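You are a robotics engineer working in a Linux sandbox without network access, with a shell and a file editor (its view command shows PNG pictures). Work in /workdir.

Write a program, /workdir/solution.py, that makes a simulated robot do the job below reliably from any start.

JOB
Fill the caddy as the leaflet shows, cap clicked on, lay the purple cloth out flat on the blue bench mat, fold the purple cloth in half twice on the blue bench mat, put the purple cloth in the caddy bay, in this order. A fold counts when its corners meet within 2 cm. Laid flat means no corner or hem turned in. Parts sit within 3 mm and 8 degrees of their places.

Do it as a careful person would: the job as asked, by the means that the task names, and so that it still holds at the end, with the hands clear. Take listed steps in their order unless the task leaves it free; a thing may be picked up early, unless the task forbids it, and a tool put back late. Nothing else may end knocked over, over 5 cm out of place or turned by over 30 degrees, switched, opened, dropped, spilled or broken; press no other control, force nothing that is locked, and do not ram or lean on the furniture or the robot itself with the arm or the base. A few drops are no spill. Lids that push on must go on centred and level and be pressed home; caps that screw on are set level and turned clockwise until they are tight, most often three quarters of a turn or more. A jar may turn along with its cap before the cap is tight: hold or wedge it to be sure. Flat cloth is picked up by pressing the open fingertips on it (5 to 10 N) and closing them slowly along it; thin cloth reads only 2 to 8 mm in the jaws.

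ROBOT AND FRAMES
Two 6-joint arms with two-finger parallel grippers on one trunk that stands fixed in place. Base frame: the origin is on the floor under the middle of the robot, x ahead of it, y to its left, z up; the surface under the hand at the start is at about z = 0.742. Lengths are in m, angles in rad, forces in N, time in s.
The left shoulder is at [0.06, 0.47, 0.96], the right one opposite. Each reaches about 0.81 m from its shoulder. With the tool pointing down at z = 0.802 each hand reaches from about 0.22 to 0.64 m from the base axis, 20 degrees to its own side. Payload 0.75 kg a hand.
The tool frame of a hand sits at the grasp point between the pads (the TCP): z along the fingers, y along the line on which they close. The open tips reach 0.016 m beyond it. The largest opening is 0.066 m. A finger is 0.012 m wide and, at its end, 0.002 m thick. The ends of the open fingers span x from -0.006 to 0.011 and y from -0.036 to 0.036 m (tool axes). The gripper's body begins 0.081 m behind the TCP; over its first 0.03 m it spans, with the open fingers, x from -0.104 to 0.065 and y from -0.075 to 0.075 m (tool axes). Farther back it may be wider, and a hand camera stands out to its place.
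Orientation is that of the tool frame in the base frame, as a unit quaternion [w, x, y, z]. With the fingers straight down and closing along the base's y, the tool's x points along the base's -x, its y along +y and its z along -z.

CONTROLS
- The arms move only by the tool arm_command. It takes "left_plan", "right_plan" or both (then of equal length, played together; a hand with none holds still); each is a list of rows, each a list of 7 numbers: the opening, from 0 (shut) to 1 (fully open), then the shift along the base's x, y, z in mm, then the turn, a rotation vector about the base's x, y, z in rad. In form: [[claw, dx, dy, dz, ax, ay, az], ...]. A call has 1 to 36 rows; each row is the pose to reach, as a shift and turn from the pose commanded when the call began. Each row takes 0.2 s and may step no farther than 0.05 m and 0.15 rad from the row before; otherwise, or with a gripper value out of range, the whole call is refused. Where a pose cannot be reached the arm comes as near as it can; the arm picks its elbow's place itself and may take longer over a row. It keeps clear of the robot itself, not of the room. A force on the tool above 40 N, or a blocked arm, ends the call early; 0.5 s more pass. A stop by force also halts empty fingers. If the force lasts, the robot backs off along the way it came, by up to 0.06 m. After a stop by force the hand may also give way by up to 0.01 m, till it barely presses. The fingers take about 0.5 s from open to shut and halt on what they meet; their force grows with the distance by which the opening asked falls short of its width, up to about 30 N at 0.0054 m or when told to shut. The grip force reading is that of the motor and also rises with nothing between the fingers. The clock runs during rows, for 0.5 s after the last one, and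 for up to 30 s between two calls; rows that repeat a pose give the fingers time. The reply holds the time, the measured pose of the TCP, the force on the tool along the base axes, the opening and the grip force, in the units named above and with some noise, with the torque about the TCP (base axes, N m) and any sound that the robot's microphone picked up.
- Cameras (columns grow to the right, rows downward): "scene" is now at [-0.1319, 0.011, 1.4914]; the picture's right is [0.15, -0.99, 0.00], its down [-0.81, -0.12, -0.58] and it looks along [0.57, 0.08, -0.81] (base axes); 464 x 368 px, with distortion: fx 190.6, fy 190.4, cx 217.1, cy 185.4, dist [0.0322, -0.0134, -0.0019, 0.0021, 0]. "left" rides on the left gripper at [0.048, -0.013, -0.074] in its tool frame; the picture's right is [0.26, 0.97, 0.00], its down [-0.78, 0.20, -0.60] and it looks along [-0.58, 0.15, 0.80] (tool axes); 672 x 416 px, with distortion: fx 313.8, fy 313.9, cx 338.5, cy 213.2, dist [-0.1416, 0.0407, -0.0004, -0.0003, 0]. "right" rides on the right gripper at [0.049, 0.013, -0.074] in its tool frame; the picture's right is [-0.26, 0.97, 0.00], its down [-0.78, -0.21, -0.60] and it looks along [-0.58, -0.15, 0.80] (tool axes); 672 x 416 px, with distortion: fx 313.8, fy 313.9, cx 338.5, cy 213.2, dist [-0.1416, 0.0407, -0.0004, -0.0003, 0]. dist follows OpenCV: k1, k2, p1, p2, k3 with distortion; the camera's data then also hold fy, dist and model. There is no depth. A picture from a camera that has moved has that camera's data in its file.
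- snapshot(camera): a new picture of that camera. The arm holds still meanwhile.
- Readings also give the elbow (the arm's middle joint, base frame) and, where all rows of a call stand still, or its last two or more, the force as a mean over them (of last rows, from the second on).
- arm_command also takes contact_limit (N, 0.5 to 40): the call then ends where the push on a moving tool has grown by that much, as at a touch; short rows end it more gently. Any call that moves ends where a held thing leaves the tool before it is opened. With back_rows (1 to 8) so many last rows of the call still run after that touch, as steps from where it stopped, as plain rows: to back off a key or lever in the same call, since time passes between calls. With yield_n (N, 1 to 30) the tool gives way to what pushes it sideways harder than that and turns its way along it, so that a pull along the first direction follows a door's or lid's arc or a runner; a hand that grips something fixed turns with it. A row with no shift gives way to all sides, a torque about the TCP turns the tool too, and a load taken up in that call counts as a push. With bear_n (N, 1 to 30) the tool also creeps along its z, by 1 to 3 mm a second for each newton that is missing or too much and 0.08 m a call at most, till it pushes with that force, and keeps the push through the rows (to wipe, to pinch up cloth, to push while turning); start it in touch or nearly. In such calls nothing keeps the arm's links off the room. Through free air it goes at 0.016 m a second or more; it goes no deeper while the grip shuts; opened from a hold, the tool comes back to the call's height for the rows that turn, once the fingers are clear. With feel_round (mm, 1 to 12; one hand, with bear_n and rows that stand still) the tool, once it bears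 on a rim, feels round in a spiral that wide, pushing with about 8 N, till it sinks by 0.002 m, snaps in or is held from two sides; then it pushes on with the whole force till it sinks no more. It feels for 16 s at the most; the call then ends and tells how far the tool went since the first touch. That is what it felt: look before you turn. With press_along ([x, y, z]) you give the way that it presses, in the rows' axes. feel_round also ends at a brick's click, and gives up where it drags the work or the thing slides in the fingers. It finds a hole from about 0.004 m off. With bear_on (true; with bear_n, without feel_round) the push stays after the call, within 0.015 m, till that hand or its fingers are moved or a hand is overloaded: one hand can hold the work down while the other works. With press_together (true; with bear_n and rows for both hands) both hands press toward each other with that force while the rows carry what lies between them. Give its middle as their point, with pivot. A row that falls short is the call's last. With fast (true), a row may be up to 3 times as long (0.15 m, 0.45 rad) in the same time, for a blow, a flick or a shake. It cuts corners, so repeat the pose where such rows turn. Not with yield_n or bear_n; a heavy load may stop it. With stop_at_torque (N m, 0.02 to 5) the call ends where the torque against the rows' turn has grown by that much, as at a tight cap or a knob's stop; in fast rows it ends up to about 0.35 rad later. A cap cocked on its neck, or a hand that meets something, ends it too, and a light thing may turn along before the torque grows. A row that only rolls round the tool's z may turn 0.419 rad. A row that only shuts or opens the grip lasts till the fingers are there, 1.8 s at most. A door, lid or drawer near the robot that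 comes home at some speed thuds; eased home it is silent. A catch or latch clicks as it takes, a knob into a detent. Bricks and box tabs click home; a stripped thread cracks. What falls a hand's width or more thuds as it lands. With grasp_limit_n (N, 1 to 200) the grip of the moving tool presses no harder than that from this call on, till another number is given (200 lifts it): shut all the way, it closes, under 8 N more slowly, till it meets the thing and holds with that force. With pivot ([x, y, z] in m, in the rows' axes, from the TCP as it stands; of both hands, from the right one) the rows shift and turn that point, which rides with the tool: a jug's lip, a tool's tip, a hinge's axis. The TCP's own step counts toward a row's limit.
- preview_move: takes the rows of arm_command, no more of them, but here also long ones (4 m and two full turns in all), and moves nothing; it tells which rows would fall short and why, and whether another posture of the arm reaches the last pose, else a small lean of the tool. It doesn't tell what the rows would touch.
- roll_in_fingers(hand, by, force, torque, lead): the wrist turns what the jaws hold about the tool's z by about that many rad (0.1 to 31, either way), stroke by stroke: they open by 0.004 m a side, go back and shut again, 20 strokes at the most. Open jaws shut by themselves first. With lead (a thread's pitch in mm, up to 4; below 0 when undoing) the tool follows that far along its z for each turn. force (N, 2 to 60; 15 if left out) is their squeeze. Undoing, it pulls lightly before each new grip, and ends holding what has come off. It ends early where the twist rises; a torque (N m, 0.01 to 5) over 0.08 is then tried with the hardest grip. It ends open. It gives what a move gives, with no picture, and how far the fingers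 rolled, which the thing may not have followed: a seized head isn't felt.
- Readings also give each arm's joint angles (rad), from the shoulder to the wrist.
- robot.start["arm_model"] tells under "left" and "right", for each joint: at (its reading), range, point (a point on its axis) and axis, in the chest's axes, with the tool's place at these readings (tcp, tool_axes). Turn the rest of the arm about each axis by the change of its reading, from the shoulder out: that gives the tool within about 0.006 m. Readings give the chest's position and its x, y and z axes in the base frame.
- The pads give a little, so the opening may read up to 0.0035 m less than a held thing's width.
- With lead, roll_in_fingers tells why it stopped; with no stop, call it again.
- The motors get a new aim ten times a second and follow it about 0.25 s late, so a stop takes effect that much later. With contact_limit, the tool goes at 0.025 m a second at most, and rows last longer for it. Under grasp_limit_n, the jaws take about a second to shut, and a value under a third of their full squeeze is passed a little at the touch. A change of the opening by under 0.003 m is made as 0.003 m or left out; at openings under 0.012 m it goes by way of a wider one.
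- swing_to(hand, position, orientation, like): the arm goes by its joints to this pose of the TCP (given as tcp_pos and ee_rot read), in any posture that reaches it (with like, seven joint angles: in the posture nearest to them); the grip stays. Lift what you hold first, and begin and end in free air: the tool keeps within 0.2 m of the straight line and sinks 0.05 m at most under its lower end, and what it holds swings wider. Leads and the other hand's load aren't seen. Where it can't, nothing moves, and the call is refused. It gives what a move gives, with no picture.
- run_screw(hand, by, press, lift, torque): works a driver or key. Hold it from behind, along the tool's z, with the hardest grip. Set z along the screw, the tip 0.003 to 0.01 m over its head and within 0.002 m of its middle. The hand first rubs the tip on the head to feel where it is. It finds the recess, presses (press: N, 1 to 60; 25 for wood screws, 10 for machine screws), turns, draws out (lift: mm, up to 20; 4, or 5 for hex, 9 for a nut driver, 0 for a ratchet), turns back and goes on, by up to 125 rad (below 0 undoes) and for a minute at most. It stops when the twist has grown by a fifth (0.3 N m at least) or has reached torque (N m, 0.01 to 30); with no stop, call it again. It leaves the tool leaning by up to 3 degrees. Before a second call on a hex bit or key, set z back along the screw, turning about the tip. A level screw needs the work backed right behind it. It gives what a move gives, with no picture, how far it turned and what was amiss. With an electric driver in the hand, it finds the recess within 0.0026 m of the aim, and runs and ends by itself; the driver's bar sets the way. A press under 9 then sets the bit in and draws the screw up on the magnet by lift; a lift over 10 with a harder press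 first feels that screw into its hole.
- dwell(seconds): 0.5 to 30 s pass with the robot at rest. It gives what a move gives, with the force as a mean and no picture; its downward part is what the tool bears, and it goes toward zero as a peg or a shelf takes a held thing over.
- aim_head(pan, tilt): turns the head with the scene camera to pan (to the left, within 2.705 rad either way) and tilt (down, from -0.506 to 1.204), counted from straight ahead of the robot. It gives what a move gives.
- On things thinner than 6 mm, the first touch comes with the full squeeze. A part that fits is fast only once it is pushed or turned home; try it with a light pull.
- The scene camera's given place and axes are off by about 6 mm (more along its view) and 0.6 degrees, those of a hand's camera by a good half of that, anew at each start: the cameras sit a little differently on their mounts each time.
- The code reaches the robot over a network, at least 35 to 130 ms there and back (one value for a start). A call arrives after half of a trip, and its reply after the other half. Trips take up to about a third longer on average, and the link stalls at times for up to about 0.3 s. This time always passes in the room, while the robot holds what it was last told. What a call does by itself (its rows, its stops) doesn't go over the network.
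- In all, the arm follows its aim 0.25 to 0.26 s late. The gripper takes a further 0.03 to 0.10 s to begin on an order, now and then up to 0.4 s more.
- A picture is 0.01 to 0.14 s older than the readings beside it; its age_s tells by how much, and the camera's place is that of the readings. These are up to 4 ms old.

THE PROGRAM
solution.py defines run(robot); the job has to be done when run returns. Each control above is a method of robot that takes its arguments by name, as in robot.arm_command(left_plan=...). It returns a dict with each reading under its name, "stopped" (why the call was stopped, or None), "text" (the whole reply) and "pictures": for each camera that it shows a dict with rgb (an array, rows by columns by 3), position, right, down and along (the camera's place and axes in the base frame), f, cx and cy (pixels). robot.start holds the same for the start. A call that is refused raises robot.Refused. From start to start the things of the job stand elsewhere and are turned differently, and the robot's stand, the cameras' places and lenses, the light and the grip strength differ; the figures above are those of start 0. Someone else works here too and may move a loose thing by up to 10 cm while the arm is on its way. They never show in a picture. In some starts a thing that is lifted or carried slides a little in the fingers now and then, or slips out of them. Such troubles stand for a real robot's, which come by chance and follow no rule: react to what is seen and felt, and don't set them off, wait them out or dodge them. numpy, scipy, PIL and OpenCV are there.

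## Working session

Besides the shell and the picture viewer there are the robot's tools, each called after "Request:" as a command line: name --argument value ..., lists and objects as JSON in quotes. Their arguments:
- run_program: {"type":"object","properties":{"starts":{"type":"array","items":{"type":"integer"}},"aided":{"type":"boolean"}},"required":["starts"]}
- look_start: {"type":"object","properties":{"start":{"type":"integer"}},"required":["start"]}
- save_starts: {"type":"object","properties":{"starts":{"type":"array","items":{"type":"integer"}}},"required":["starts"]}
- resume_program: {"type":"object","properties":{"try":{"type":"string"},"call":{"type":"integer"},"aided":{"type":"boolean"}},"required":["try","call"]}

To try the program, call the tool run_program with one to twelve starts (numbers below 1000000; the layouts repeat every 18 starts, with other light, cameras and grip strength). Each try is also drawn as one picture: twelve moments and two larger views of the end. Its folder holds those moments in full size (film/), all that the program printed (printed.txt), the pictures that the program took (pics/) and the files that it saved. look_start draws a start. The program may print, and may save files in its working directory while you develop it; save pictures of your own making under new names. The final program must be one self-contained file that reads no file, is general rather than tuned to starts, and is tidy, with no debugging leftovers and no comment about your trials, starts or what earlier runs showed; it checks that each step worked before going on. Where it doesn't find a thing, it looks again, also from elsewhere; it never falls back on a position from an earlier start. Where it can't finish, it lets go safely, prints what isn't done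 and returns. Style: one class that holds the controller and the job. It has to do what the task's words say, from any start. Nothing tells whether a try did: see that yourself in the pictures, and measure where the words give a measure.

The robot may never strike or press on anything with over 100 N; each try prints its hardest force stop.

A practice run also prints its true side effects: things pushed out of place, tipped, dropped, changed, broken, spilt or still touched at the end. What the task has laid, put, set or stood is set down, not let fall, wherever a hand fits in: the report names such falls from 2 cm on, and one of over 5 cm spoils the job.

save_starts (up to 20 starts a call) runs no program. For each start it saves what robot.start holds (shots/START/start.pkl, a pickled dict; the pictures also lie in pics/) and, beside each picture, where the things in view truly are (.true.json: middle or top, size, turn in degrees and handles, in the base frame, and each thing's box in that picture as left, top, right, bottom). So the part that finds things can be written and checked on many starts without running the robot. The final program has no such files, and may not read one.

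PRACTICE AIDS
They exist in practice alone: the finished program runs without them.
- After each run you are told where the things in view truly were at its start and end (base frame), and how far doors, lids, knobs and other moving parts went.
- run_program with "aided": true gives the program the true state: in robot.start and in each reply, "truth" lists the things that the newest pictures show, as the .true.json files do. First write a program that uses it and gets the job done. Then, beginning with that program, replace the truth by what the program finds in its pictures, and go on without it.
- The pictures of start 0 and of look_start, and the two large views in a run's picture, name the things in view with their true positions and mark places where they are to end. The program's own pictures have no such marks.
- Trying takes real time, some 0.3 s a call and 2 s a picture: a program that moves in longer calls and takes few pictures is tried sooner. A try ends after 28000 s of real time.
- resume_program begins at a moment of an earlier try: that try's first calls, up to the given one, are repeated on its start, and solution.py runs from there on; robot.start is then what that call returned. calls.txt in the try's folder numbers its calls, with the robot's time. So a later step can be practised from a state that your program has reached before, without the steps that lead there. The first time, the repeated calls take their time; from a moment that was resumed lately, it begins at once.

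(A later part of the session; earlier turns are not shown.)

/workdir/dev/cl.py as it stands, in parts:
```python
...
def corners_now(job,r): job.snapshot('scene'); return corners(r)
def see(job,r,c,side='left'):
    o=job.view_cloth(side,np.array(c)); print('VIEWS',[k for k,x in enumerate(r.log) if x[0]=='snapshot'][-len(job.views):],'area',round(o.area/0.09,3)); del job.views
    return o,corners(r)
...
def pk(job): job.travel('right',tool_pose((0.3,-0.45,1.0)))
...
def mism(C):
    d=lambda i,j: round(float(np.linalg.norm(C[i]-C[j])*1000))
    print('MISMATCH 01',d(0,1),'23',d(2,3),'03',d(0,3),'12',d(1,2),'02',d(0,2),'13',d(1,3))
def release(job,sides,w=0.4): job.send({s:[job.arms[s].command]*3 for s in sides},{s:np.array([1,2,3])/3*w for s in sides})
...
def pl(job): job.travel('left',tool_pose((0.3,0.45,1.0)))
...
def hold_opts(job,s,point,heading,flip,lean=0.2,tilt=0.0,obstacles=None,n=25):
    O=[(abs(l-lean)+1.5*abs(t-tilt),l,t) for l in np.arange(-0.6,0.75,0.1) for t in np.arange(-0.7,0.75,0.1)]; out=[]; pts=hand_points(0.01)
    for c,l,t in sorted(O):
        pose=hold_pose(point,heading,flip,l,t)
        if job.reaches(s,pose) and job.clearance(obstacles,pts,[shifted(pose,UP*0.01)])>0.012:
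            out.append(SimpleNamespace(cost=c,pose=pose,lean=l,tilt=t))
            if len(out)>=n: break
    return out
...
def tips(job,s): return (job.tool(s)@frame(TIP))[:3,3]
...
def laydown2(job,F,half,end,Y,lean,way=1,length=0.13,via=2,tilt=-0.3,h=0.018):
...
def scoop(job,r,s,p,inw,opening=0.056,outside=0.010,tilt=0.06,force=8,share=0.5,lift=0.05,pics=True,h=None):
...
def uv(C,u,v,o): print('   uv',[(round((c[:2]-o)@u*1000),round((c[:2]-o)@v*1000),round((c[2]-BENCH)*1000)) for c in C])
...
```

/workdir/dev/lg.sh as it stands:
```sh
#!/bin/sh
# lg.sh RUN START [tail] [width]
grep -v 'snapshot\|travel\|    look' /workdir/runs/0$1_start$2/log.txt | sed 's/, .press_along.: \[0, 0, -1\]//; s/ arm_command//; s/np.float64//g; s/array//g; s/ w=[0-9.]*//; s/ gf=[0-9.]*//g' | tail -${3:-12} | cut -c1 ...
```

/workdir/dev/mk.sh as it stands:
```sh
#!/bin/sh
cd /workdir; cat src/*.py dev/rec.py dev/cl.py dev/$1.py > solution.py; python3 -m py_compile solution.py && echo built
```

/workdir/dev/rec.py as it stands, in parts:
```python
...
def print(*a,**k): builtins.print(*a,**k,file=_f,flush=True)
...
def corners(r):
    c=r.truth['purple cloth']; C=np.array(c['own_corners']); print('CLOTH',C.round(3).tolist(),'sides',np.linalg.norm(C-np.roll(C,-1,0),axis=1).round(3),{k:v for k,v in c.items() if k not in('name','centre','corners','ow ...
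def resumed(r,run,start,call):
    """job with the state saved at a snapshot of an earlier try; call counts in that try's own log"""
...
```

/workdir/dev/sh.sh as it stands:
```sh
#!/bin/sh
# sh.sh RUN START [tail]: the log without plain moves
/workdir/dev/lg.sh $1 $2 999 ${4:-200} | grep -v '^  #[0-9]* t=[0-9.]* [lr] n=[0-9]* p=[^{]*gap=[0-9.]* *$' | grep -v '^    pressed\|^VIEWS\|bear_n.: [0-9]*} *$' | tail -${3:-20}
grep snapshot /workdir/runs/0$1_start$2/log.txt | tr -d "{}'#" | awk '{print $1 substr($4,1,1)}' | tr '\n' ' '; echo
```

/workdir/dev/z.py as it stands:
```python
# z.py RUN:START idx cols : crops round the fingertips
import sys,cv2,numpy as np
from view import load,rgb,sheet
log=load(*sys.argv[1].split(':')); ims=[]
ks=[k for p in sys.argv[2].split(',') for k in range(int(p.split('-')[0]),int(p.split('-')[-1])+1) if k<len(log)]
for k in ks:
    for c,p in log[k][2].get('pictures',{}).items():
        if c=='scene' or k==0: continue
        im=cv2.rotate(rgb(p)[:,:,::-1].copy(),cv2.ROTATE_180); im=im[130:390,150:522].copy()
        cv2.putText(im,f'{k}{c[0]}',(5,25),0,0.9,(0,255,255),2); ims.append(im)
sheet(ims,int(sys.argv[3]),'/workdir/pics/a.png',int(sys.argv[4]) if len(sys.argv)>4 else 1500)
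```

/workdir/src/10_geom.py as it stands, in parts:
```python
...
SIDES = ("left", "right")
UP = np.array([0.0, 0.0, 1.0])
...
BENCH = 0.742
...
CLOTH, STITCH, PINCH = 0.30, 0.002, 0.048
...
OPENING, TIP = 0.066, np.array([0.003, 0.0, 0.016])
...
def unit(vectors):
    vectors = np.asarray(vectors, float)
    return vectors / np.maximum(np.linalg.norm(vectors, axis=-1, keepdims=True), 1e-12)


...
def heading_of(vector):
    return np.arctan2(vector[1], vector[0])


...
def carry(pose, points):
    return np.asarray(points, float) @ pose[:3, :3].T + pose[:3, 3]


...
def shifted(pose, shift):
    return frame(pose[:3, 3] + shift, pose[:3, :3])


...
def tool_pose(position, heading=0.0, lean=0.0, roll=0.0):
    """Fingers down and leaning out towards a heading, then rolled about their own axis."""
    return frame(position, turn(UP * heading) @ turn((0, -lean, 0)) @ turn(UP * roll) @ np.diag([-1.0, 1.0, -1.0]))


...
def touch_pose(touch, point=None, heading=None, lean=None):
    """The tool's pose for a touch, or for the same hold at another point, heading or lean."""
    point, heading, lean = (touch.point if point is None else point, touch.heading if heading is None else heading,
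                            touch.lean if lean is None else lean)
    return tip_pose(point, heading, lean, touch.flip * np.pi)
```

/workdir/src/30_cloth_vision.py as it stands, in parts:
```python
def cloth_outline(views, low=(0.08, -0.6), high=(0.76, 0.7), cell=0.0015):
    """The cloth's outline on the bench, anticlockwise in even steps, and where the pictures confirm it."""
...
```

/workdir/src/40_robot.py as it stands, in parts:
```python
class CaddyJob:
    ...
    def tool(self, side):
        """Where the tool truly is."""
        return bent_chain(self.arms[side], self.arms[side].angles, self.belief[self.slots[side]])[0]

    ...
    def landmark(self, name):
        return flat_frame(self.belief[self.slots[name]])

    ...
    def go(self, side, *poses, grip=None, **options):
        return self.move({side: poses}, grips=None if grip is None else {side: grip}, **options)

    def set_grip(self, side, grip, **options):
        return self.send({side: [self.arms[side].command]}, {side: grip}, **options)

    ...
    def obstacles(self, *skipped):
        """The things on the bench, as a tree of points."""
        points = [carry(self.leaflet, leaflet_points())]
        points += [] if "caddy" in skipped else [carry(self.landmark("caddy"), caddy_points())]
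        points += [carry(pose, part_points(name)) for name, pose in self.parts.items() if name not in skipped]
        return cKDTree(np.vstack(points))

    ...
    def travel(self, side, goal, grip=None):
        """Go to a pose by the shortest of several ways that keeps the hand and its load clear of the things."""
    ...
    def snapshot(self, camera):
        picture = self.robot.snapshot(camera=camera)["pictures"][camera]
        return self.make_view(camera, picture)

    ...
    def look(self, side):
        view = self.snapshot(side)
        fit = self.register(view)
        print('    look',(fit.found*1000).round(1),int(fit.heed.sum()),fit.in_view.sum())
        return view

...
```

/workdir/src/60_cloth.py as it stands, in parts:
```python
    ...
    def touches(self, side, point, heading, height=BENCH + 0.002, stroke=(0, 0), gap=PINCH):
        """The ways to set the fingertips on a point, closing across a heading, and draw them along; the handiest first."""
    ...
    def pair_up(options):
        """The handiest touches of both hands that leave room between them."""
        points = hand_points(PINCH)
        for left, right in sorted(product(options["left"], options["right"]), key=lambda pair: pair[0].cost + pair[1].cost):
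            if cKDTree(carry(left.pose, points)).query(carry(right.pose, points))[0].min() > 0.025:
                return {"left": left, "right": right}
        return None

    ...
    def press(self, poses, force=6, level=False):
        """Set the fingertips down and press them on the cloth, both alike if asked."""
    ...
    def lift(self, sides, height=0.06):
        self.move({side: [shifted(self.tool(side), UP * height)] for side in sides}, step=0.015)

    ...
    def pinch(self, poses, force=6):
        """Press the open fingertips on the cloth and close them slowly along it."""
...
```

```bash
cd /workdir; cat > dev/e23.py <<'EOF'
def main(r):
    job=resumed(r,40,1,10); C=corners(r); u=unit(C[3]-C[2])[:2]; v=np.array([u[1],-u[0]]); N=(C[3]+C[2])[:2]/2+(0.003,-0.001); pk(job)
    for du,force,inset in ((0.085,6,0.010),(-0.085,25,0.010),(0.0,14,0.022)):
        s='left'; T=max(job.touches(s,N+du*u+inset*v,heading_of(v)),key=lambda t:t.lean*(1-2*t.flip)); print(T.flip,T.lean)
        job.travel(s,shifted(T.pose,UP*0.04),grip=PINCH/OPENING)
        job.pinch({s:T.pose},force); job.lift([s],0.015); job.snapshot(s)
        job.go(s,shifted(T.pose,UP*0.008),step=0.015); release(job,[s]); job.lift([s],0.05); job.snapshot(s)
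EOF
dev/mk.sh e23
```

```text
built
```

Request:
resume_program --try "040_start1" --call 107 --aided true

```text
start 1: the program ran to its end; ended at 298 s after 35 calls; force stops 0; side effects: none; picture: runs/046_start1/film.png
truly, at the start (base frame, m): screen cleaner bottle middle [0.648, -0.327, 0.791], turned -80.0 degrees; swab tube middle [0.531, -0.343, 0.784], turned -100.0 degrees; dust brush middle [0.499, -0.453, 0.793], turned -108.0 degrees; spray cap middle [0.611, -0.434, 0.756], turned 99.0 degrees; purple cloth middle [0.441, 0.315, 0.755], its own corners [[0.45, 0.382, 0.748], [0.411, 0.316, 0.741], [0.44, 0.197, 0.741], [0.53, 0.372, 0.741]], 24% lying open; blue bench mat top [0.455, -0.15, 0.742], turned -90.0 degrees; caddy bay top [0.301, -0.335, 0.746], turned -90.0 degrees; cleaning caddy middle [0.335, -0.335, 0.757], turned -90.0 degrees; slim battery middle [0.53, -0.665, 0.756], turned -90.0 degrees
truly, at the end (base frame, m): screen cleaner bottle middle [0.648, -0.327, 0.791], turned -80.0 degrees; swab tube middle [0.531, -0.343, 0.784], turned -100.0 degrees; dust brush middle [0.499, -0.453, 0.793], turned -108.0 degrees; spray cap middle [0.611, -0.434, 0.756], turned 99.0 degrees; purple cloth middle [0.345, -0.004, 0.746], its own corners [[0.287, 0.122, 0.743], [0.232, -0.077, 0.747], [0.241, -0.114, 0.743], [0.349, 0.156, 0.743]], 50% lying open; blue bench mat top [0.455, -0.15, 0.742], turned -90.0 degrees; caddy bay top [0.301, -0.335, 0.746], turned -90.0 degrees; cleaning caddy middle [0.335, -0.335, 0.757], turned -90.0 degrees; leaflet middle [0.69, -0.021, 0.875], turned -98.0 degrees; slim battery middle [0.53, -0.665, 0.756], turned -90.0 degrees; back cover middle [0.385, -0.755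, 0.748], turned -95.0 degrees
```

```bash
cd /workdir; dev/sh.sh 46 1 25 | grep -v CLOTH; cd dev; python3 z.py 46:1 1-60 6 1600
```

```text
1 -0.6
    pinched [(([-1.9, -3.3,  1.4, -9.7,  1.7, -8.6]), 0.0022)]
0 0.19999999999999984
    pinched [(([  4.2, -15. ,   1.8, -46.6, -42.1,  -1.9]), 0.0033)]
0 0.5999999999999998
    pinched [(([  3.5,  -9.1,   2.7, -28.2, -18. ,  -5.1]), 0.0043)]
8l 12l 20l 24l 31l 35l 
```

View /workdir/pics/a.png

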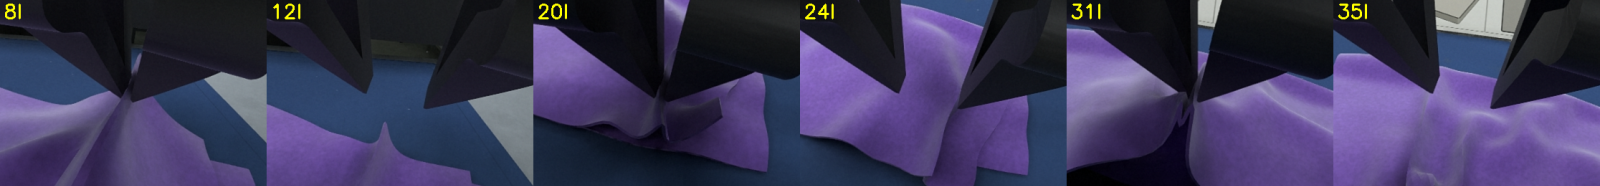

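```bash
cd /workdir; sed -i 's/^CLOTH, STITCH, PINCH = .*/CLOTH, STITCH, PINCH = 0.295, 0.002, 0.044/' src/10_geom.py; cat >> dev/cl.py <<'EOF'
def fold2h(job,r,N,M,inset,end,raise_=0.025):
    v=unit(M-N); u=np.array([-v[1],v[0]]); job.u,job.v,job.N=u,v,N
    O={'left':job.touches('left',N+v*0.01,heading_of(v)),'right':job.touches('right',M-v*inset,heading_of(-v))}
    T=job.pair_up(O); print('   pair',[(t.point,round(t.heading,2),t.flip,round(t.lean,1),round(t.cost,2)) for t in T.values()]); job.T=T
    job.travel('right',shifted(T['right'].pose,UP*0.05),grip=PINCH/OPENING)
    job.pinch({'right':T['right'].pose}); job.lift(['right'],raise_)
    job.travel('left',shifted(T['left'].pose,UP*0.045-np.r_[v,0]*0.02),grip=PINCH/OPENING)
    view=job.look('left'); view.pose=job.tool('left')@job.arms['left'].mount; uv(corners(r),u,v,N)
    o=cloth_outline([view],N-0.12,N+0.12,0.001); P=o.points[o.seen]-N
    P=P[(np.abs(P@u)<0.035)&(P@v<0.05)]; d=np.median((P@v)[np.abs(P@u)>0.012]); print('hem',d)
    pose=touch_pose(T['left'],np.r_[N+v*(d+0.003),BENCH+0.002])
    job.go('left',shifted(pose,UP*0.012-np.r_[v,0]*0.004),step=0.015)
    job.press({'left':pose},6,level=True); job.snapshot('left')
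    job.pinch({'left':pose}); job.snapshot('left'); uv([tips(job,'left'),tips(job,'right')],u,v,N); uv(corners(r),u,v,N)
    laydown2(job,{s:T[s].flip for s in SIDES},(0.1475-0.006-inset)/2,end,heading_of(v),0.5,way=-1); job.snapshot('right'); uv(corners(r),u,v,N); pl(job)
    o,C=see(job,r,np.array(end)+0.07*u,'right'); mism(C)
EOF
cat > dev/e24.py <<'EOF'
def main(r):
    job=resumed(r,40,1,10); Q=np.array([[0.356,0.165],[0.2445,-0.1146],[0.3756,-0.1682],[0.4915,0.1012]]); u=unit(Q[0]-Q[1])
    fold2h(job,r,(Q[0]+Q[1])/2-0.003*u,np.array([0.4193,-0.0272])+0.014*np.array([0.917,-0.398]),0.006,(0.35,-0.10))
EOF
dev/mk.sh e24
```

```text
built
```

Request:
resume_program --try "040_start1" --call 107 --aided true

```text
start 1: the program ran to its end; ended at 276 s after 35 calls; force stops 0; side effects: none; picture: runs/047_start1/film.png
truly, at the start (base frame, m): screen cleaner bottle middle [0.648, -0.327, 0.791], turned -80.0 degrees; swab tube middle [0.531, -0.343, 0.784], turned -100.0 degrees; dust brush middle [0.499, -0.453, 0.793], turned -108.0 degrees; spray cap middle [0.611, -0.434, 0.756], turned 99.0 degrees; purple cloth middle [0.441, 0.315, 0.755], its own corners [[0.45, 0.382, 0.748], [0.411, 0.316, 0.741], [0.44, 0.197, 0.741], [0.53, 0.372, 0.741]], 24% lying open; blue bench mat top [0.455, -0.15, 0.742], turned -90.0 degrees; caddy bay top [0.301, -0.335, 0.746], turned -90.0 degrees; cleaning caddy middle [0.335, -0.335, 0.757], turned -90.0 degrees; slim battery middle [0.53, -0.665, 0.756], turned -90.0 degrees
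truly, at the end (base frame, m): screen cleaner bottle middle [0.648, -0.327, 0.791], turned -80.0 degrees; swab tube middle [0.531, -0.343, 0.784], turned -100.0 degrees; dust brush middle [0.499, -0.453, 0.793], turned -108.0 degrees; spray cap middle [0.611, -0.434, 0.756], turned 99.0 degrees; purple cloth middle [0.423, -0.042, 0.762], its own corners [[0.438, 0.044, 0.745], [0.432, -0.036, 0.745], [0.443, -0.054, 0.743], [0.44, 0.052, 0.743]], 22% lying open; blue bench mat top [0.455, -0.15, 0.742], turned -90.0 degrees; caddy bay top [0.301, -0.335, 0.746], turned -90.0 degrees; red scrap tray middle [0.38, 0.57, 0.754], turned -90.0 degrees; leaflet middle [0.69, -0.021, 0.875], turned -98.0 degrees; cleaning caddy middle [0.335, -0.335, 0.757], turned -90.0 degrees; grey bumper middle [0.314, 0.795, 0.771], turned -90.0 degrees; phone bezel middle [0.38, 0.795, 0.77], turned -90.0 degrees; cracked display middle [0.38, 0.795, 0.768], turned -90.0 degrees; rugged phone body middle [0.38, 0.795, 0.763], turned -90.0 degrees
```

```bash
cd /workdir; dev/sh.sh 47 1 25 | grep -v CLOTH; python3 dev/view.py 47:1 1-60 4 1600
```

```text
   pair [(([0.3084, 0.0186, 0.744 ]), (-0.39), 0, (0.5), (0.62)), (([ 0.4266, -0.0305,  0.744 ]), (2.75), 1, (0.1), (0.38))]
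    pinched [(([  2.5,  -2.5,  -2.7,   3.5,  -2.3, -13.7]), 0.0015)]
   uv [(146, 5, 2), (-135, 13, 4), (-144, 16, 1), (145, 4, 1)]
hem 0.0004422602655906042
  #18 t=248.8 l n=11 p=[0.2962, 0.019, 0.7621] F=[0.8, 2.3, 1.4] gap=0.0039 {'bear_n': 6} stopped in row 9 (left hand): the held thing left the tool; the commanded pose is now the measured one
    pinched [(([  0. , -11. ,   0.4, -18.3, -24.9, -13.2]), 0.0)]
   uv [(-11, 9, 25), (1, 141, 43)]
   uv [(145, 6, 2), (-134, 17, 4), (-143, 21, 1), (144, 5, 1)]
MISMATCH 01 77 23 107 03 10 12 28 02 98 13 86
MISMATCH 01 80 23 106 03 8 12 21 02 98 13 88
   uv [(73, 120, 3), (-3, 145, 3), (-15, 162, 1), (81, 119, 1)]
MISMATCH 01 80 23 106 03 8 12 21 02 98 13 88
8l 13l 21l 23s 24l 25r 27s 30r 33r 35r 
```

View /workdir/pics/a.png

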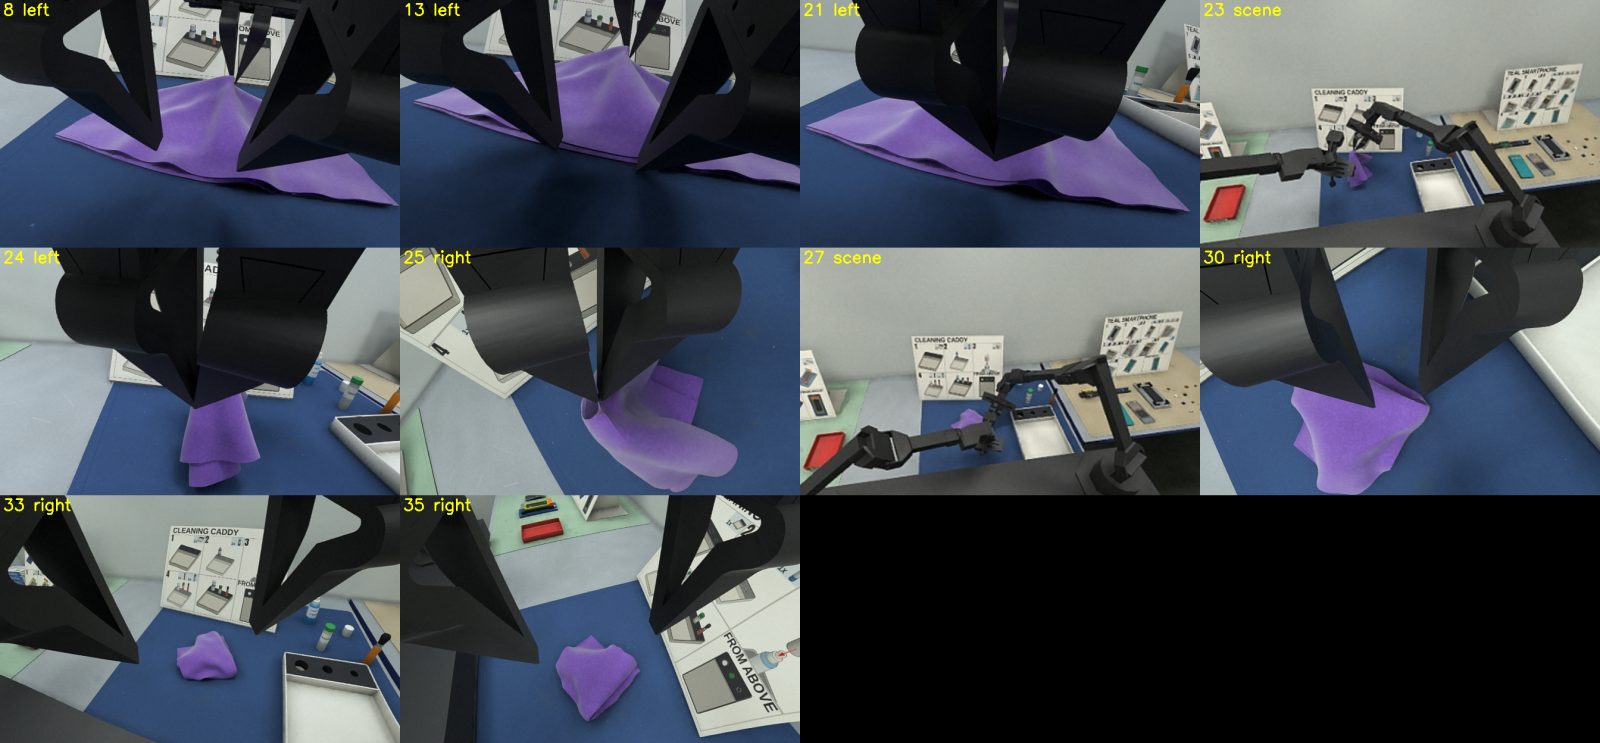

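```bash
cd /workdir; cat > dev/e25.py <<'EOF'
def main(r):
    job=resumed(r,40,1,19); u,v,N,T=job.u,job.v,job.N,job.T; N=N-0.003*u
    job.set_grip('left',PINCH/OPENING)
    pose=touch_pose(T['left'],np.r_[N+v*(0.005+0.007),BENCH+0.002])
    job.go('left',shifted(pose,UP*0.012-np.r_[v,0]*0.004),step=0.015)
    job.press({'left':pose},6,level=True); job.snapshot('left'); uv([tips(job,'left'),tips(job,'right')],u,v,N)
    job.pinch({'left':pose}); job.snapshot('left'); uv([tips(job,'left'),tips(job,'right')],u,v,N); uv(corners(r),u,v,N)
    laydown2(job,{'left':0,'right':1},0.061,(0.35,-0.10),-0.41,0.5,way=-1); job.snapshot('right'); uv(corners(r),u,v,N); pl(job)
    o,C=see(job,r,(0.37,-0.03),'right'); mism(C)
EOF
dev/mk.sh e25
```

```text
built
```

Request:
resume_program --try "040_start1" --call 116 --aided true

```text
start 1: the program ran to its end; ended at 284 s after 26 calls; force stops 0; side effects: none; picture: runs/048_start1/film.png
truly, at the start (base frame, m): screen cleaner bottle middle [0.648, -0.327, 0.791], turned -80.0 degrees; swab tube middle [0.531, -0.343, 0.784], turned -100.0 degrees; dust brush middle [0.499, -0.453, 0.793], turned -108.0 degrees; spray cap middle [0.611, -0.434, 0.756], turned 99.0 degrees; purple cloth middle [0.441, 0.315, 0.755], its own corners [[0.45, 0.382, 0.748], [0.411, 0.316, 0.741], [0.44, 0.197, 0.741], [0.53, 0.372, 0.741]], 24% lying open; blue bench mat top [0.455, -0.15, 0.742], turned -90.0 degrees; caddy bay top [0.301, -0.335, 0.746], turned -90.0 degrees; cleaning caddy middle [0.335, -0.335, 0.757], turned -90.0 degrees; slim battery middle [0.53, -0.665, 0.756], turned -90.0 degrees
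truly, at the end (base frame, m): screen cleaner bottle middle [0.648, -0.327, 0.791], turned -80.0 degrees; swab tube middle [0.531, -0.343, 0.784], turned -100.0 degrees; dust brush middle [0.499, -0.453, 0.793], turned -108.0 degrees; spray cap middle [0.611, -0.434, 0.756], turned 99.0 degrees; purple cloth middle [0.401, -0.046, 0.757], its own corners [[0.368, 0.042, 0.743], [0.322, 0.011, 0.743], [0.43, -0.056, 0.743], [0.446, 0.028, 0.743]], 31% lying open; blue bench mat top [0.455, -0.15, 0.742], turned -90.0 degrees; caddy bay top [0.301, -0.335, 0.746], turned -90.0 degrees; red scrap tray middle [0.38, 0.57, 0.754], turned -90.0 degrees; cleaning caddy middle [0.335, -0.335, 0.757], turned -90.0 degrees; leaflet middle [0.69, -0.021, 0.875], turned -98.0 degrees; grey bumper middle [0.314, 0.795, 0.771], turned -90.0 degrees; phone bezel middle [0.38, 0.795, 0.77], turned -90.0 degrees; cracked display middle [0.38, 0.795, 0.768], turned -90.0 degrees; rugged phone body middle [0.38, 0.795, 0.763], turned -90.0 degrees
```

```bash
cd /workdir; dev/sh.sh 48 1 25 | grep -v CLOTH; python3 dev/view.py 48:1 1-60 3 1500
```

```text
   uv [(-3, 15, 4), (5, 134, 45)]
    pinched [(([  6.9,  -4. ,   2.3,  -8.6, -24.8,   2.9]), 0.0017)]
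   uv [(1, 18, 19), (5, 135, 47)]
   uv [(119, 6, 3), (-122, 21, 5), (-140, 26, 1), (122, 2, 1)]
MISMATCH 01 52 23 81 03 89 12 150 02 137 13 124
MISMATCH 01 55 23 87 03 80 12 127 02 116 13 126
   uv [(45, 55, 1), (-1, 26, 1), (-20, 151, 1), (64, 132, 1)]
MISMATCH 01 55 23 86 03 79 12 127 02 116 13 125
6l 12l 14s 15l 16r 18s 21r 24r 26r 
```

View /workdir/pics/a.png

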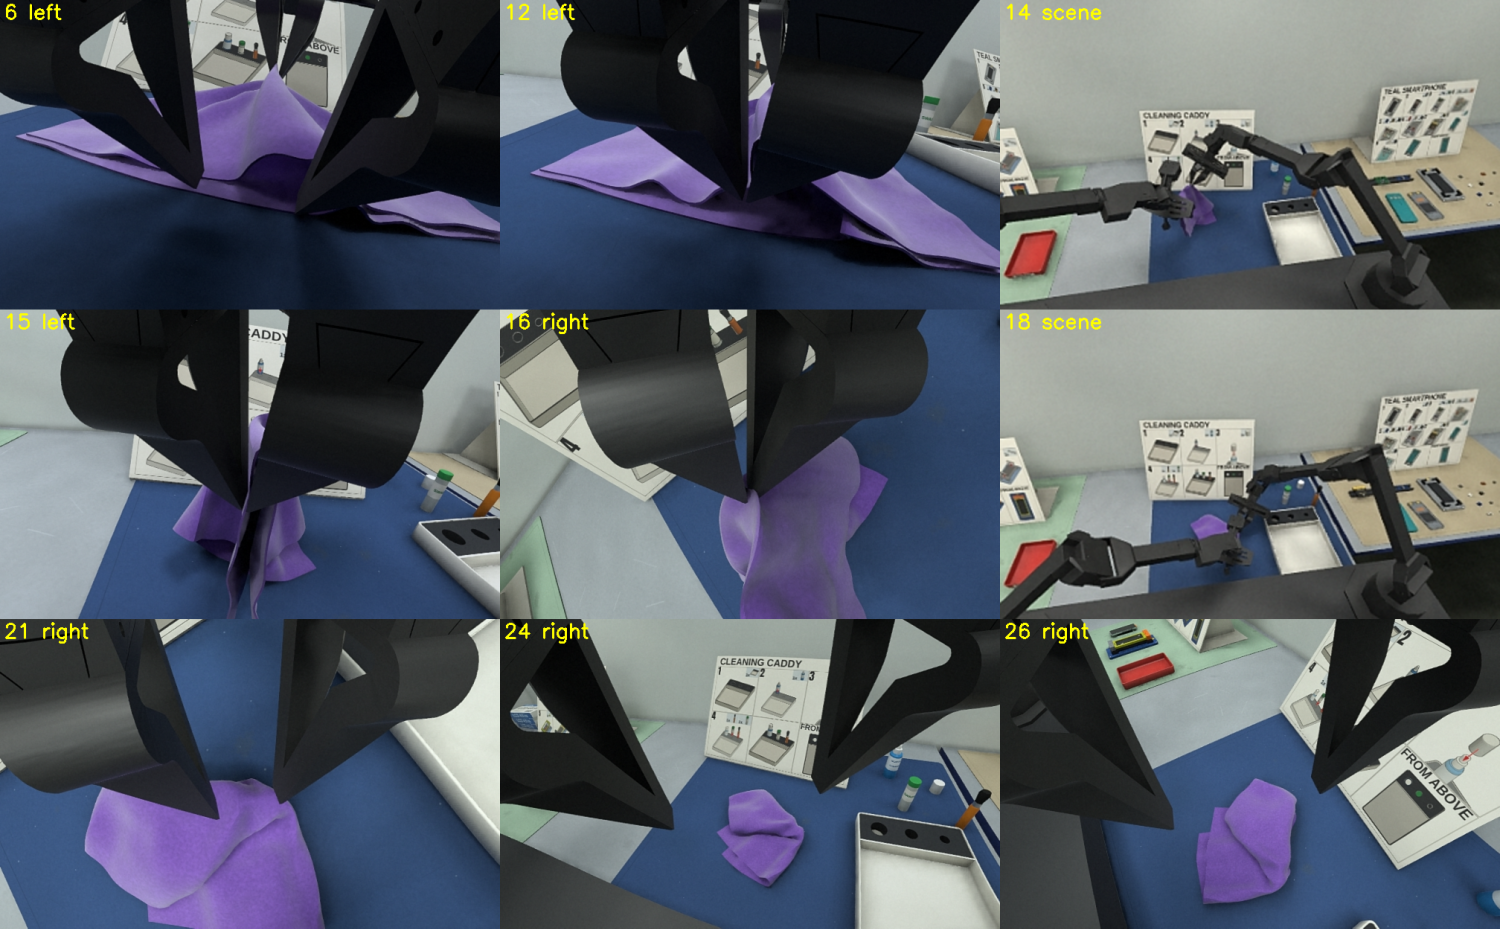

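```bash
cd /workdir; cat > dev/e26.py <<'EOF'
def main(r):
    job=resumed(r,40,1,19); u,v,N,T=job.u,job.v,job.N,job.T; N=N-0.003*u; V=np.r_[v,0]
    job.set_grip('left',PINCH/OPENING); p=job.tool('right')
    for dv,dz in ((0.012,-0.01),(0.024,-0.015),(0.036,-0.015)):
        job.go('right',shifted(p,V*dv+UP*dz),step=0.01); job.snapshot('left'); uv([tips(job,'right')],u,v,N); uv(corners(r),u,v,N)
EOF
dev/mk.sh e26
```

```text
built
```

Request:
resume_program --try "040_start1" --call 116 --aided true

```text
start 1: the program ran to its end; ended at 243 s after 7 calls; force stops 0; side effects: cc cloth is still touched; picture: runs/049_start1/film.png
truly, at the start (base frame, m): screen cleaner bottle middle [0.648, -0.327, 0.791], turned -80.0 degrees; swab tube middle [0.531, -0.343, 0.784], turned -100.0 degrees; dust brush middle [0.499, -0.453, 0.793], turned -108.0 degrees; spray cap middle [0.611, -0.434, 0.756], turned 99.0 degrees; purple cloth middle [0.441, 0.315, 0.755], its own corners [[0.45, 0.382, 0.748], [0.411, 0.316, 0.741], [0.44, 0.197, 0.741], [0.53, 0.372, 0.741]], 24% lying open; blue bench mat top [0.455, -0.15, 0.742], turned -90.0 degrees; caddy bay top [0.301, -0.335, 0.746], turned -90.0 degrees; cleaning caddy middle [0.335, -0.335, 0.757], turned -90.0 degrees; slim battery middle [0.53, -0.665, 0.756], turned -90.0 degrees
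truly, at the end (base frame, m): screen cleaner bottle middle [0.648, -0.327, 0.791], turned -80.0 degrees; purple cloth middle [0.393, -0.016, 0.75], its own corners [[0.368, 0.124, 0.745], [0.286, -0.093, 0.747], [0.281, -0.104, 0.743], [0.366, 0.129, 0.743]], 45% lying open; blue bench mat top [0.455, -0.15, 0.742], turned -90.0 degrees; caddy bay top [0.301, -0.335, 0.746], turned -90.0 degrees; leaflet middle [0.69, -0.021, 0.875], turned -98.0 degrees; cleaning caddy middle [0.335, -0.335, 0.757], turned -90.0 degrees
```

```bash
cd /workdir; dev/sh.sh 49 1 25 | grep -v CLOTH; python3 dev/view.py 49:1 1-60 3 1500; cat >> dev/cl.py <<'EOF'
def sled(job,r,T,s='right',lead=0.058):
    bay=carry(job.landmark('caddy'),(-0.034,0,0.004)); ob=job.obstacles(); sg=np.cos(T.heading_end)
    def P(dy,z,tilt=0.0): return hold_opts(job,s,bay+(0,dy,z),T.heading_end,T.flip,0.0,tilt*sg,ob,1)[0].pose
    mism(corners_now(job,r))
    job.go(s,P(0.15,0.04,0.4),P(0.10,0.055,0.5),step=0.015); mism(corners_now(job,r))
    job.go(s,P(0.0,0.055,0.5),P(-lead+0.01,0.04,0.5),P(-lead,0.02,0.5),step=0.015); mism(corners_now(job,r))
    release(job,[s],0.35); job.go(s,P(-lead-0.015,0.06,0.4),P(-lead-0.015,0.12,0.2),step=0.015)
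    job.travel(s,tool_pose(bay+(0.0,0,0.24),0,-0.1),grip=1.0); job.snapshot(s); mism(corners(r))
EOF
cat > dev/e27.py <<'EOF'
def main(r):
    job=resumed(r,41,1,25); u=job.u
    T=scoop(job,r,'right',np.array([0.35,-0.112]),u,tilt=0.05,opening=0.044,outside=0.010,force=6,lift=0.03,pics=False)
    T.heading_end=np.pi*(np.cos(T.heading)<0); sled(job,r,T)
EOF
dev/mk.sh e27
```

```text
   uv [(3, 144, 35)]
   uv [(134, 14, 3), (-125, 24, 5), (-138, 26, 1), (138, 11, 1)]
   uv [(5, 157, 27)]
   uv [(128, 17, 3), (-118, 27, 5), (-130, 28, 1), (132, 13, 1)]
   uv [(5, 170, 28)]
   uv [(121, 22, 3), (-111, 35, 5), (-123, 34, 1), (124, 18, 1)]
3l 5l 7l 
built
```

View /workdir/pics/a.png

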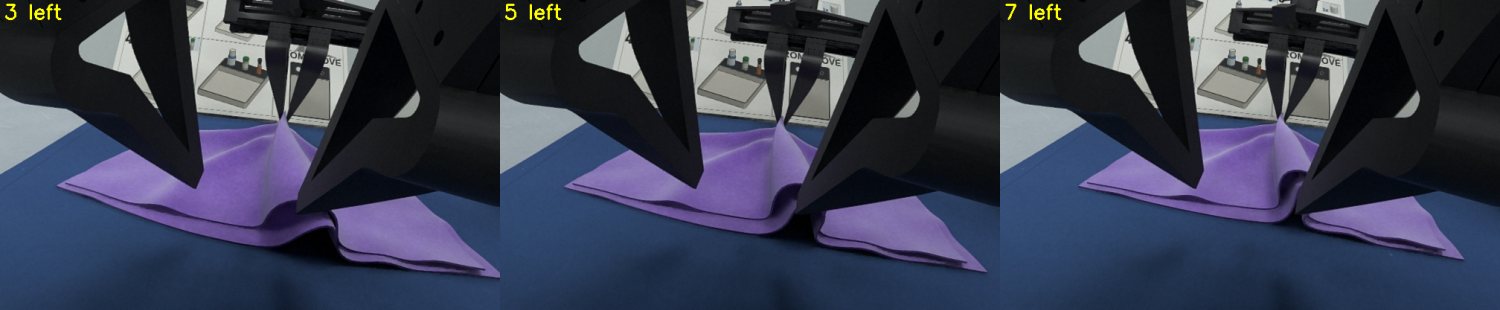

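Request:
resume_program --try "041_start1" --call 141 --aided true

```text
start 1: the program ran to its end; ended at 313 s after 18 calls; force stops 0; side effects: none; picture: runs/050_start1/film.png
truly, at the start (base frame, m): screen cleaner bottle middle [0.648, -0.327, 0.791], turned -80.0 degrees; swab tube middle [0.531, -0.343, 0.784], turned -100.0 degrees; dust brush middle [0.499, -0.453, 0.793], turned -108.0 degrees; spray cap middle [0.611, -0.434, 0.756], turned 99.0 degrees; purple cloth middle [0.441, 0.315, 0.755], its own corners [[0.45, 0.382, 0.748], [0.411, 0.316, 0.741], [0.44, 0.197, 0.741], [0.53, 0.372, 0.741]], 24% lying open; blue bench mat top [0.455, -0.15, 0.742], turned -90.0 degrees; caddy bay top [0.301, -0.335, 0.746], turned -90.0 degrees; cleaning caddy middle [0.335, -0.335, 0.757], turned -90.0 degrees; slim battery middle [0.53, -0.665, 0.756], turned -90.0 degrees
truly, at the end (base frame, m): screen cleaner bottle middle [0.648, -0.327, 0.791], turned -80.0 degrees; swab tube middle [0.531, -0.343, 0.784], turned -100.0 degrees; dust brush middle [0.499, -0.453, 0.793], turned -108.0 degrees; spray cap middle [0.611, -0.434, 0.756], turned 99.0 degrees; purple cloth middle [0.3, -0.321, 0.751], its own corners [[0.217, -0.272, 0.75], [0.24, -0.264, 0.747], [0.247, -0.239, 0.767], [0.223, -0.248, 0.754]], 29% lying open; blue bench mat top [0.455, -0.15, 0.742], turned -90.0 degrees; caddy bay top [0.301, -0.335, 0.746], turned -90.0 degrees; cleaning caddy middle [0.335, -0.335, 0.757], turned -90.0 degrees; red scrap tray middle [0.38, 0.57, 0.754], turned -90.0 degrees; grey bumper middle [0.314, 0.795, 0.771], turned -90.0 degrees; phone bezel middle [0.38, 0.795, 0.77], turned -90.0 degrees; cracked display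 middle [0.38, 0.795, 0.768], turned -90.0 degrees; rugged phone body middle [0.38, 0.795, 0.763], turned -90.0 degrees
```

```bash
cd /workdir; dev/sh.sh 50 1 25 | cut -c1-130; cat > dev/e28.py <<'EOF'
def main(r):
    job=resumed(r,49,1,7); u,v,N,T=job.u,job.v,job.N,job.T; N=N-0.003*u; V=np.r_[v,0]
    C=corners(r)[:,:2]+(0.003,-0.001); mid=C.mean(0); print((mid-N)@u,(mid-N)@v)
    job.set_grip('left',1.0)
    view=job.look('left'); view.pose=job.tool('left')@job.arms['left'].mount
    o=cloth_outline([view],N-0.2,N+0.2,0.001); P=o.points[o.seen]-N; print([(int(a*1000),int(b*1000)) for a,b in zip(P[::6]@u,P[::6]@v) if b<0.07])
    pose=touch_pose(T['left'],np.r_[N+u*((mid-N)@u)+v*0.055,BENCH+0.002])
    job.go('left',shifted(pose,UP*0.045),shifted(pose,UP*0.012),step=0.015)
    job.press({'left':pose},6,level=True); job.snapshot('left'); uv([tips(job,'left'),tips(job,'right')],u,v,N)
    job.pinch({'left':pose}); job.snapshot('left'); uv([tips(job,'left'),tips(job,'right')],u,v,N); uv(corners(r),u,v,N)
    half=np.linalg.norm((tips(job,'left')-tips(job,'right'))[:2])/2; print(half)
    laydown2(job,{'left':0,'right':1},half,(0.35,-0.10),-0.41,0.5,way=-1); job.snapshot('right'); uv(corners(r),u,v,N); pl(job)
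    o,C=see(job,r,(0.37,-0.03),'right'); mism(C)
EOF
dev/mk.sh e28
```

```text
SCOOP right [ 0.3548 -0.101   0.744 ] 2.73 1 -0.1
   hem [ 0.3454 -0.1215  0.745 ] gap 0.0439
   outer -9.8 inner 34.5 z 1.0 tilt 0.05 gap 0.0443
   outer 6.9 inner 34.9 z 1.5 tilt 0.032 gap 0.028
   outer 31.1 inner 33.2 z 1.9 tilt 0.028 gap 0.0021
CLOTH [[0.333, 0.045, 0.744], [0.344, 0.025, 0.743], [0.359, 0.051, 0.743], [0.328, 0.045, 0.743]] sides [0.023 0.03  0.032 0.005]
MISMATCH 01 23 23 32 03 5 12 30 02 27 13 26
CLOTH [[0.233, -0.126, 0.743], [0.259, -0.122, 0.743], [0.265, -0.091, 0.743], [0.238, -0.108, 0.743]] sides [0.026 0.032 0.032 0.
MISMATCH 01 26 23 32 03 19 12 32 02 47 13 25
CLOTH [[0.217, -0.272, 0.75], [0.24, -0.264, 0.747], [0.247, -0.239, 0.767], [0.223, -0.248, 0.754]] sides [0.025 0.033 0.029 0.02
MISMATCH 01 25 23 29 03 25 12 33 02 48 13 24
CLOTH [[0.217, -0.272, 0.75], [0.24, -0.264, 0.747], [0.247, -0.239, 0.767], [0.223, -0.248, 0.754]] sides [0.025 0.033 0.029 0.02
MISMATCH 01 25 23 29 03 25 12 33 02 48 13 24
2r 9r 10s 12s 14s 18r 
built
```

Request:
resume_program --try "049_start1" --call 123 --aided true

```text
start 1: the program ran to its end; ended at 287 s after 26 calls; force stops 0; side effects: none; picture: runs/051_start1/film.png
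truly, at the start (base frame, m): screen cleaner bottle middle [0.648, -0.327, 0.791], turned -80.0 degrees; swab tube middle [0.531, -0.343, 0.784], turned -100.0 degrees; dust brush middle [0.499, -0.453, 0.793], turned -108.0 degrees; spray cap middle [0.611, -0.434, 0.756], turned 99.0 degrees; purple cloth middle [0.441, 0.315, 0.755], its own corners [[0.45, 0.382, 0.748], [0.411, 0.316, 0.741], [0.44, 0.197, 0.741], [0.53, 0.372, 0.741]], 24% lying open; blue bench mat top [0.455, -0.15, 0.742], turned -90.0 degrees; caddy bay top [0.301, -0.335, 0.746], turned -90.0 degrees; cleaning caddy middle [0.335, -0.335, 0.757], turned -90.0 degrees; slim battery middle [0.53, -0.665, 0.756], turned -90.0 degrees
truly, at the end (base frame, m): swab tube middle [0.531, -0.343, 0.784], turned -100.0 degrees; dust brush middle [0.499, -0.453, 0.793], turned -108.0 degrees; spray cap middle [0.611, -0.434, 0.756], turned 99.0 degrees; purple cloth middle [0.352, -0.055, 0.751], its own corners [[0.297, 0.024, 0.745], [0.294, -0.041, 0.743], [0.297, 0.027, 0.743], [0.342, 0.053, 0.743]], 28% lying open; blue bench mat top [0.455, -0.15, 0.742], turned -90.0 degrees; caddy bay top [0.301, -0.335, 0.746], turned -90.0 degrees; red scrap tray middle [0.38, 0.57, 0.754], turned -90.0 degrees; cleaning caddy middle [0.335, -0.335, 0.757], turned -90.0 degrees; leaflet middle [0.69, -0.021, 0.875], turned -98.0 degrees; grey bumper middle [0.314, 0.795, 0.771], turned -90.0 degrees; phone bezel middle [0.38, 0.795, 0.77], turned -90.0 degrees; cracked display middle [0.38, 0.795, 0.768], turned -90.0 degrees; rugged phone body middle [0.38, 0.795, 0.763], turned -90.0 degrees
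```

```bash
cd /workdir; dev/sh.sh 51 1 25 400| grep -v CLOTH; python3 dev/view.py 51:1 1-60 4 1600
```

```text
0.002961871734105447 0.03052399899767875
[(-121, 37), (-123, 49), (-123, 61), (129, 56), (127, 45), (126, 33), (123, 21), (111, 20), (100, 22), (88, 23), (76, 23), (64, 24), (52, 25), (40, 26), (28, 27), (16, 29), (5, 31), (-6, 35), (-23, 39), (-35, 36), (-46, 36), (-58, 35), (-70, 34), (-82, 35), (-94, 35), (-106, 36), (-118, 36)]
   uv [(1, 57, 5), (5, 171, 27)]
    pinched [(([  3.2, -10.2,   3.7, -19.4, -26.8, -10.2]), 0.0046)]
   uv [(-4, 60, 12), (4, 172, 27)]
   uv [(75, 6, 2), (-54, 26, 3), (-105, 25, 1), (114, 15, 1)]
0.05618368762809527
MISMATCH 01 73 23 51 03 57 12 67 02 29 13 108
MISMATCH 01 62 23 52 03 55 12 66 02 5 13 104
   uv [(1, -3, 3), (-60, 21, 1), (3, -4, 1), (45, 27, 1)]
MISMATCH 01 65 23 52 03 54 12 68 02 4 13 106
2l 6l 12l 14s 15l 16r 18s 21r 24r 26r 
```

View /workdir/pics/a.png

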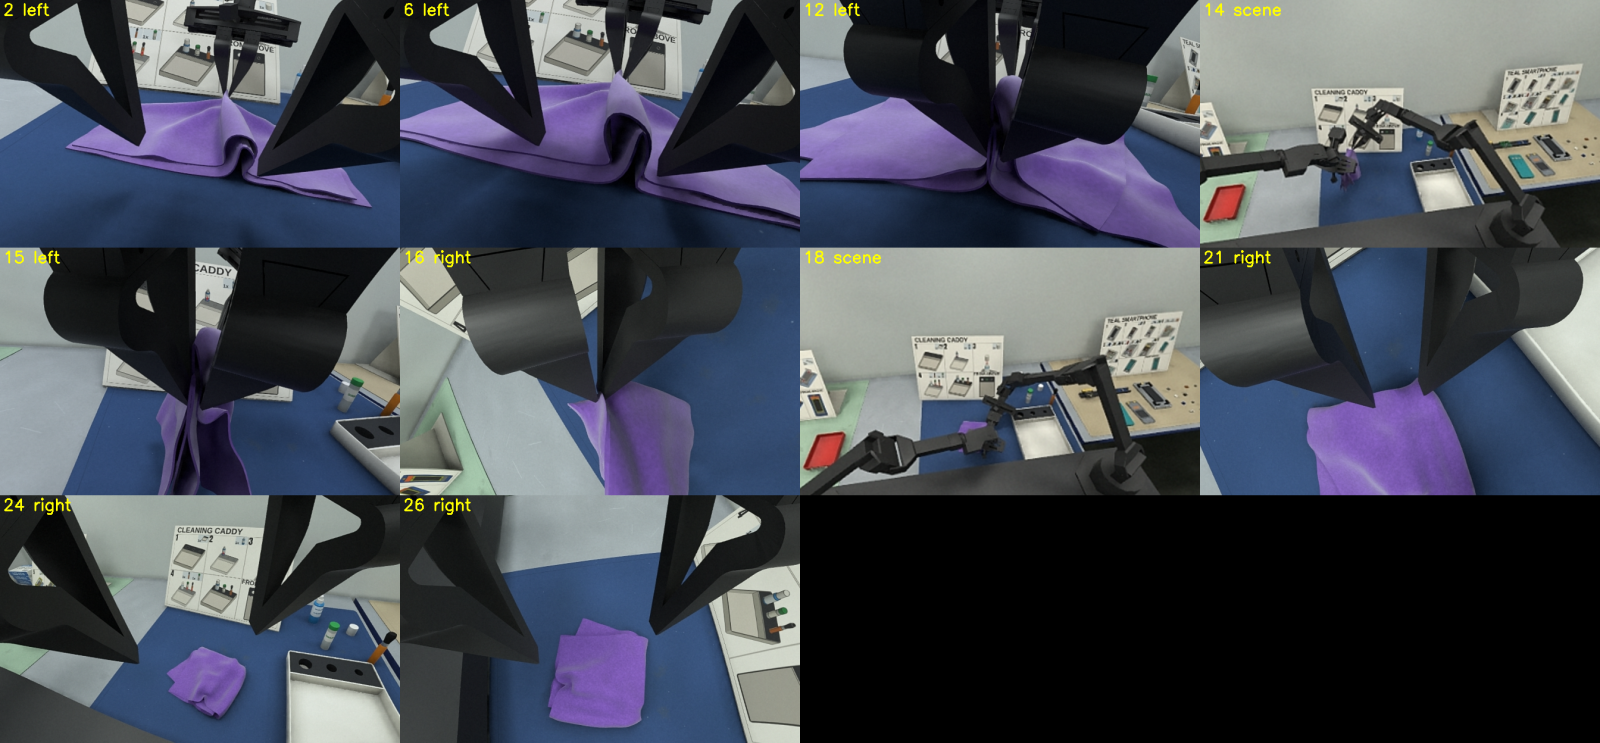

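```bash
cd /workdir; cat >> dev/cl.py <<'EOF'
def sled2(job,r,T,s='right',lead=0.035):
    bay=carry(job.landmark('caddy'),(-0.034,0,0.004)); ob=job.obstacles(); sg=np.cos(T.heading_end)
    def P(dy,z,tilt=0.0): return hold_opts(job,s,bay+(0,dy,z),T.heading_end,T.flip,0.0,tilt*sg,ob,1)[0].pose
    mism(corners_now(job,r))
    job.go(s,P(0.15,0.05,0.4),P(0.10,0.06,0.5),step=0.015); mism(corners_now(job,r))
    job.go(s,P(0.02,0.06,0.5),P(-lead+0.015,0.03,0.6),P(-lead,0.010,0.6),step=0.015); mism(corners_now(job,r)); job.snapshot(s)
    release(job,[s],0.4); job.go(s,P(-lead-0.045,0.065,0.5),P(-lead-0.045,0.12,0.2),step=0.015)
    job.travel(s,tool_pose(bay+(0.0,0,0.24),0,-0.1),grip=1.0); job.snapshot(s); mism(corners(r))
EOF
cat > dev/e27.py <<'EOF'
def main(r):
    job=resumed(r,41,1,25); u=job.u
    T=scoop(job,r,'right',np.array([0.35,-0.112]),u,tilt=0.06,opening=0.066,outside=0.007,force=6,lift=0.03)
    T.heading_end=np.pi*(np.cos(T.heading)<0); sled2(job,r,T)
EOF
dev/mk.sh e27
```

```text
built
```

Request:
resume_program --try "041_start1" --call 141 --aided true

```text
start 1: the program ran to its end; ended at 315 s after 21 calls; force stops 0; side effects: none; picture: runs/052_start1/film.png
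truly, at the start (base frame, m): screen cleaner bottle middle [0.648, -0.327, 0.791], turned -80.0 degrees; swab tube middle [0.531, -0.343, 0.784], turned -100.0 degrees; dust brush middle [0.499, -0.453, 0.793], turned -108.0 degrees; spray cap middle [0.611, -0.434, 0.756], turned 99.0 degrees; purple cloth middle [0.441, 0.315, 0.755], its own corners [[0.45, 0.382, 0.748], [0.411, 0.316, 0.741], [0.44, 0.197, 0.741], [0.53, 0.372, 0.741]], 24% lying open; blue bench mat top [0.455, -0.15, 0.742], turned -90.0 degrees; caddy bay top [0.301, -0.335, 0.746], turned -90.0 degrees; cleaning caddy middle [0.335, -0.335, 0.757], turned -90.0 degrees; slim battery middle [0.53, -0.665, 0.756], turned -90.0 degrees
truly, at the end (base frame, m): screen cleaner bottle middle [0.648, -0.327, 0.791], turned -80.0 degrees; swab tube middle [0.531, -0.343, 0.784], turned -100.0 degrees; dust brush middle [0.499, -0.453, 0.793], turned -108.0 degrees; spray cap middle [0.611, -0.434, 0.756], turned 99.0 degrees; purple cloth middle [0.303, -0.323, 0.751], its own corners [[0.223, -0.275, 0.75], [0.24, -0.256, 0.747], [0.245, -0.239, 0.768], [0.225, -0.262, 0.747]], 29% lying open; blue bench mat top [0.455, -0.15, 0.742], turned -90.0 degrees; caddy bay top [0.301, -0.335, 0.746], turned -90.0 degrees; cleaning caddy middle [0.335, -0.335, 0.757], turned -90.0 degrees; red scrap tray middle [0.38, 0.57, 0.754], turned -90.0 degrees; grey bumper middle [0.314, 0.795, 0.771], turned -90.0 degrees; phone bezel middle [0.38, 0.795, 0.77], turned -90.0 degrees; cracked display middle [0.38, 0.795, 0.768], turned -90.0 degrees; rugged phone body middle [0.38, 0.795, 0.763], turned -90.0 degrees
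```

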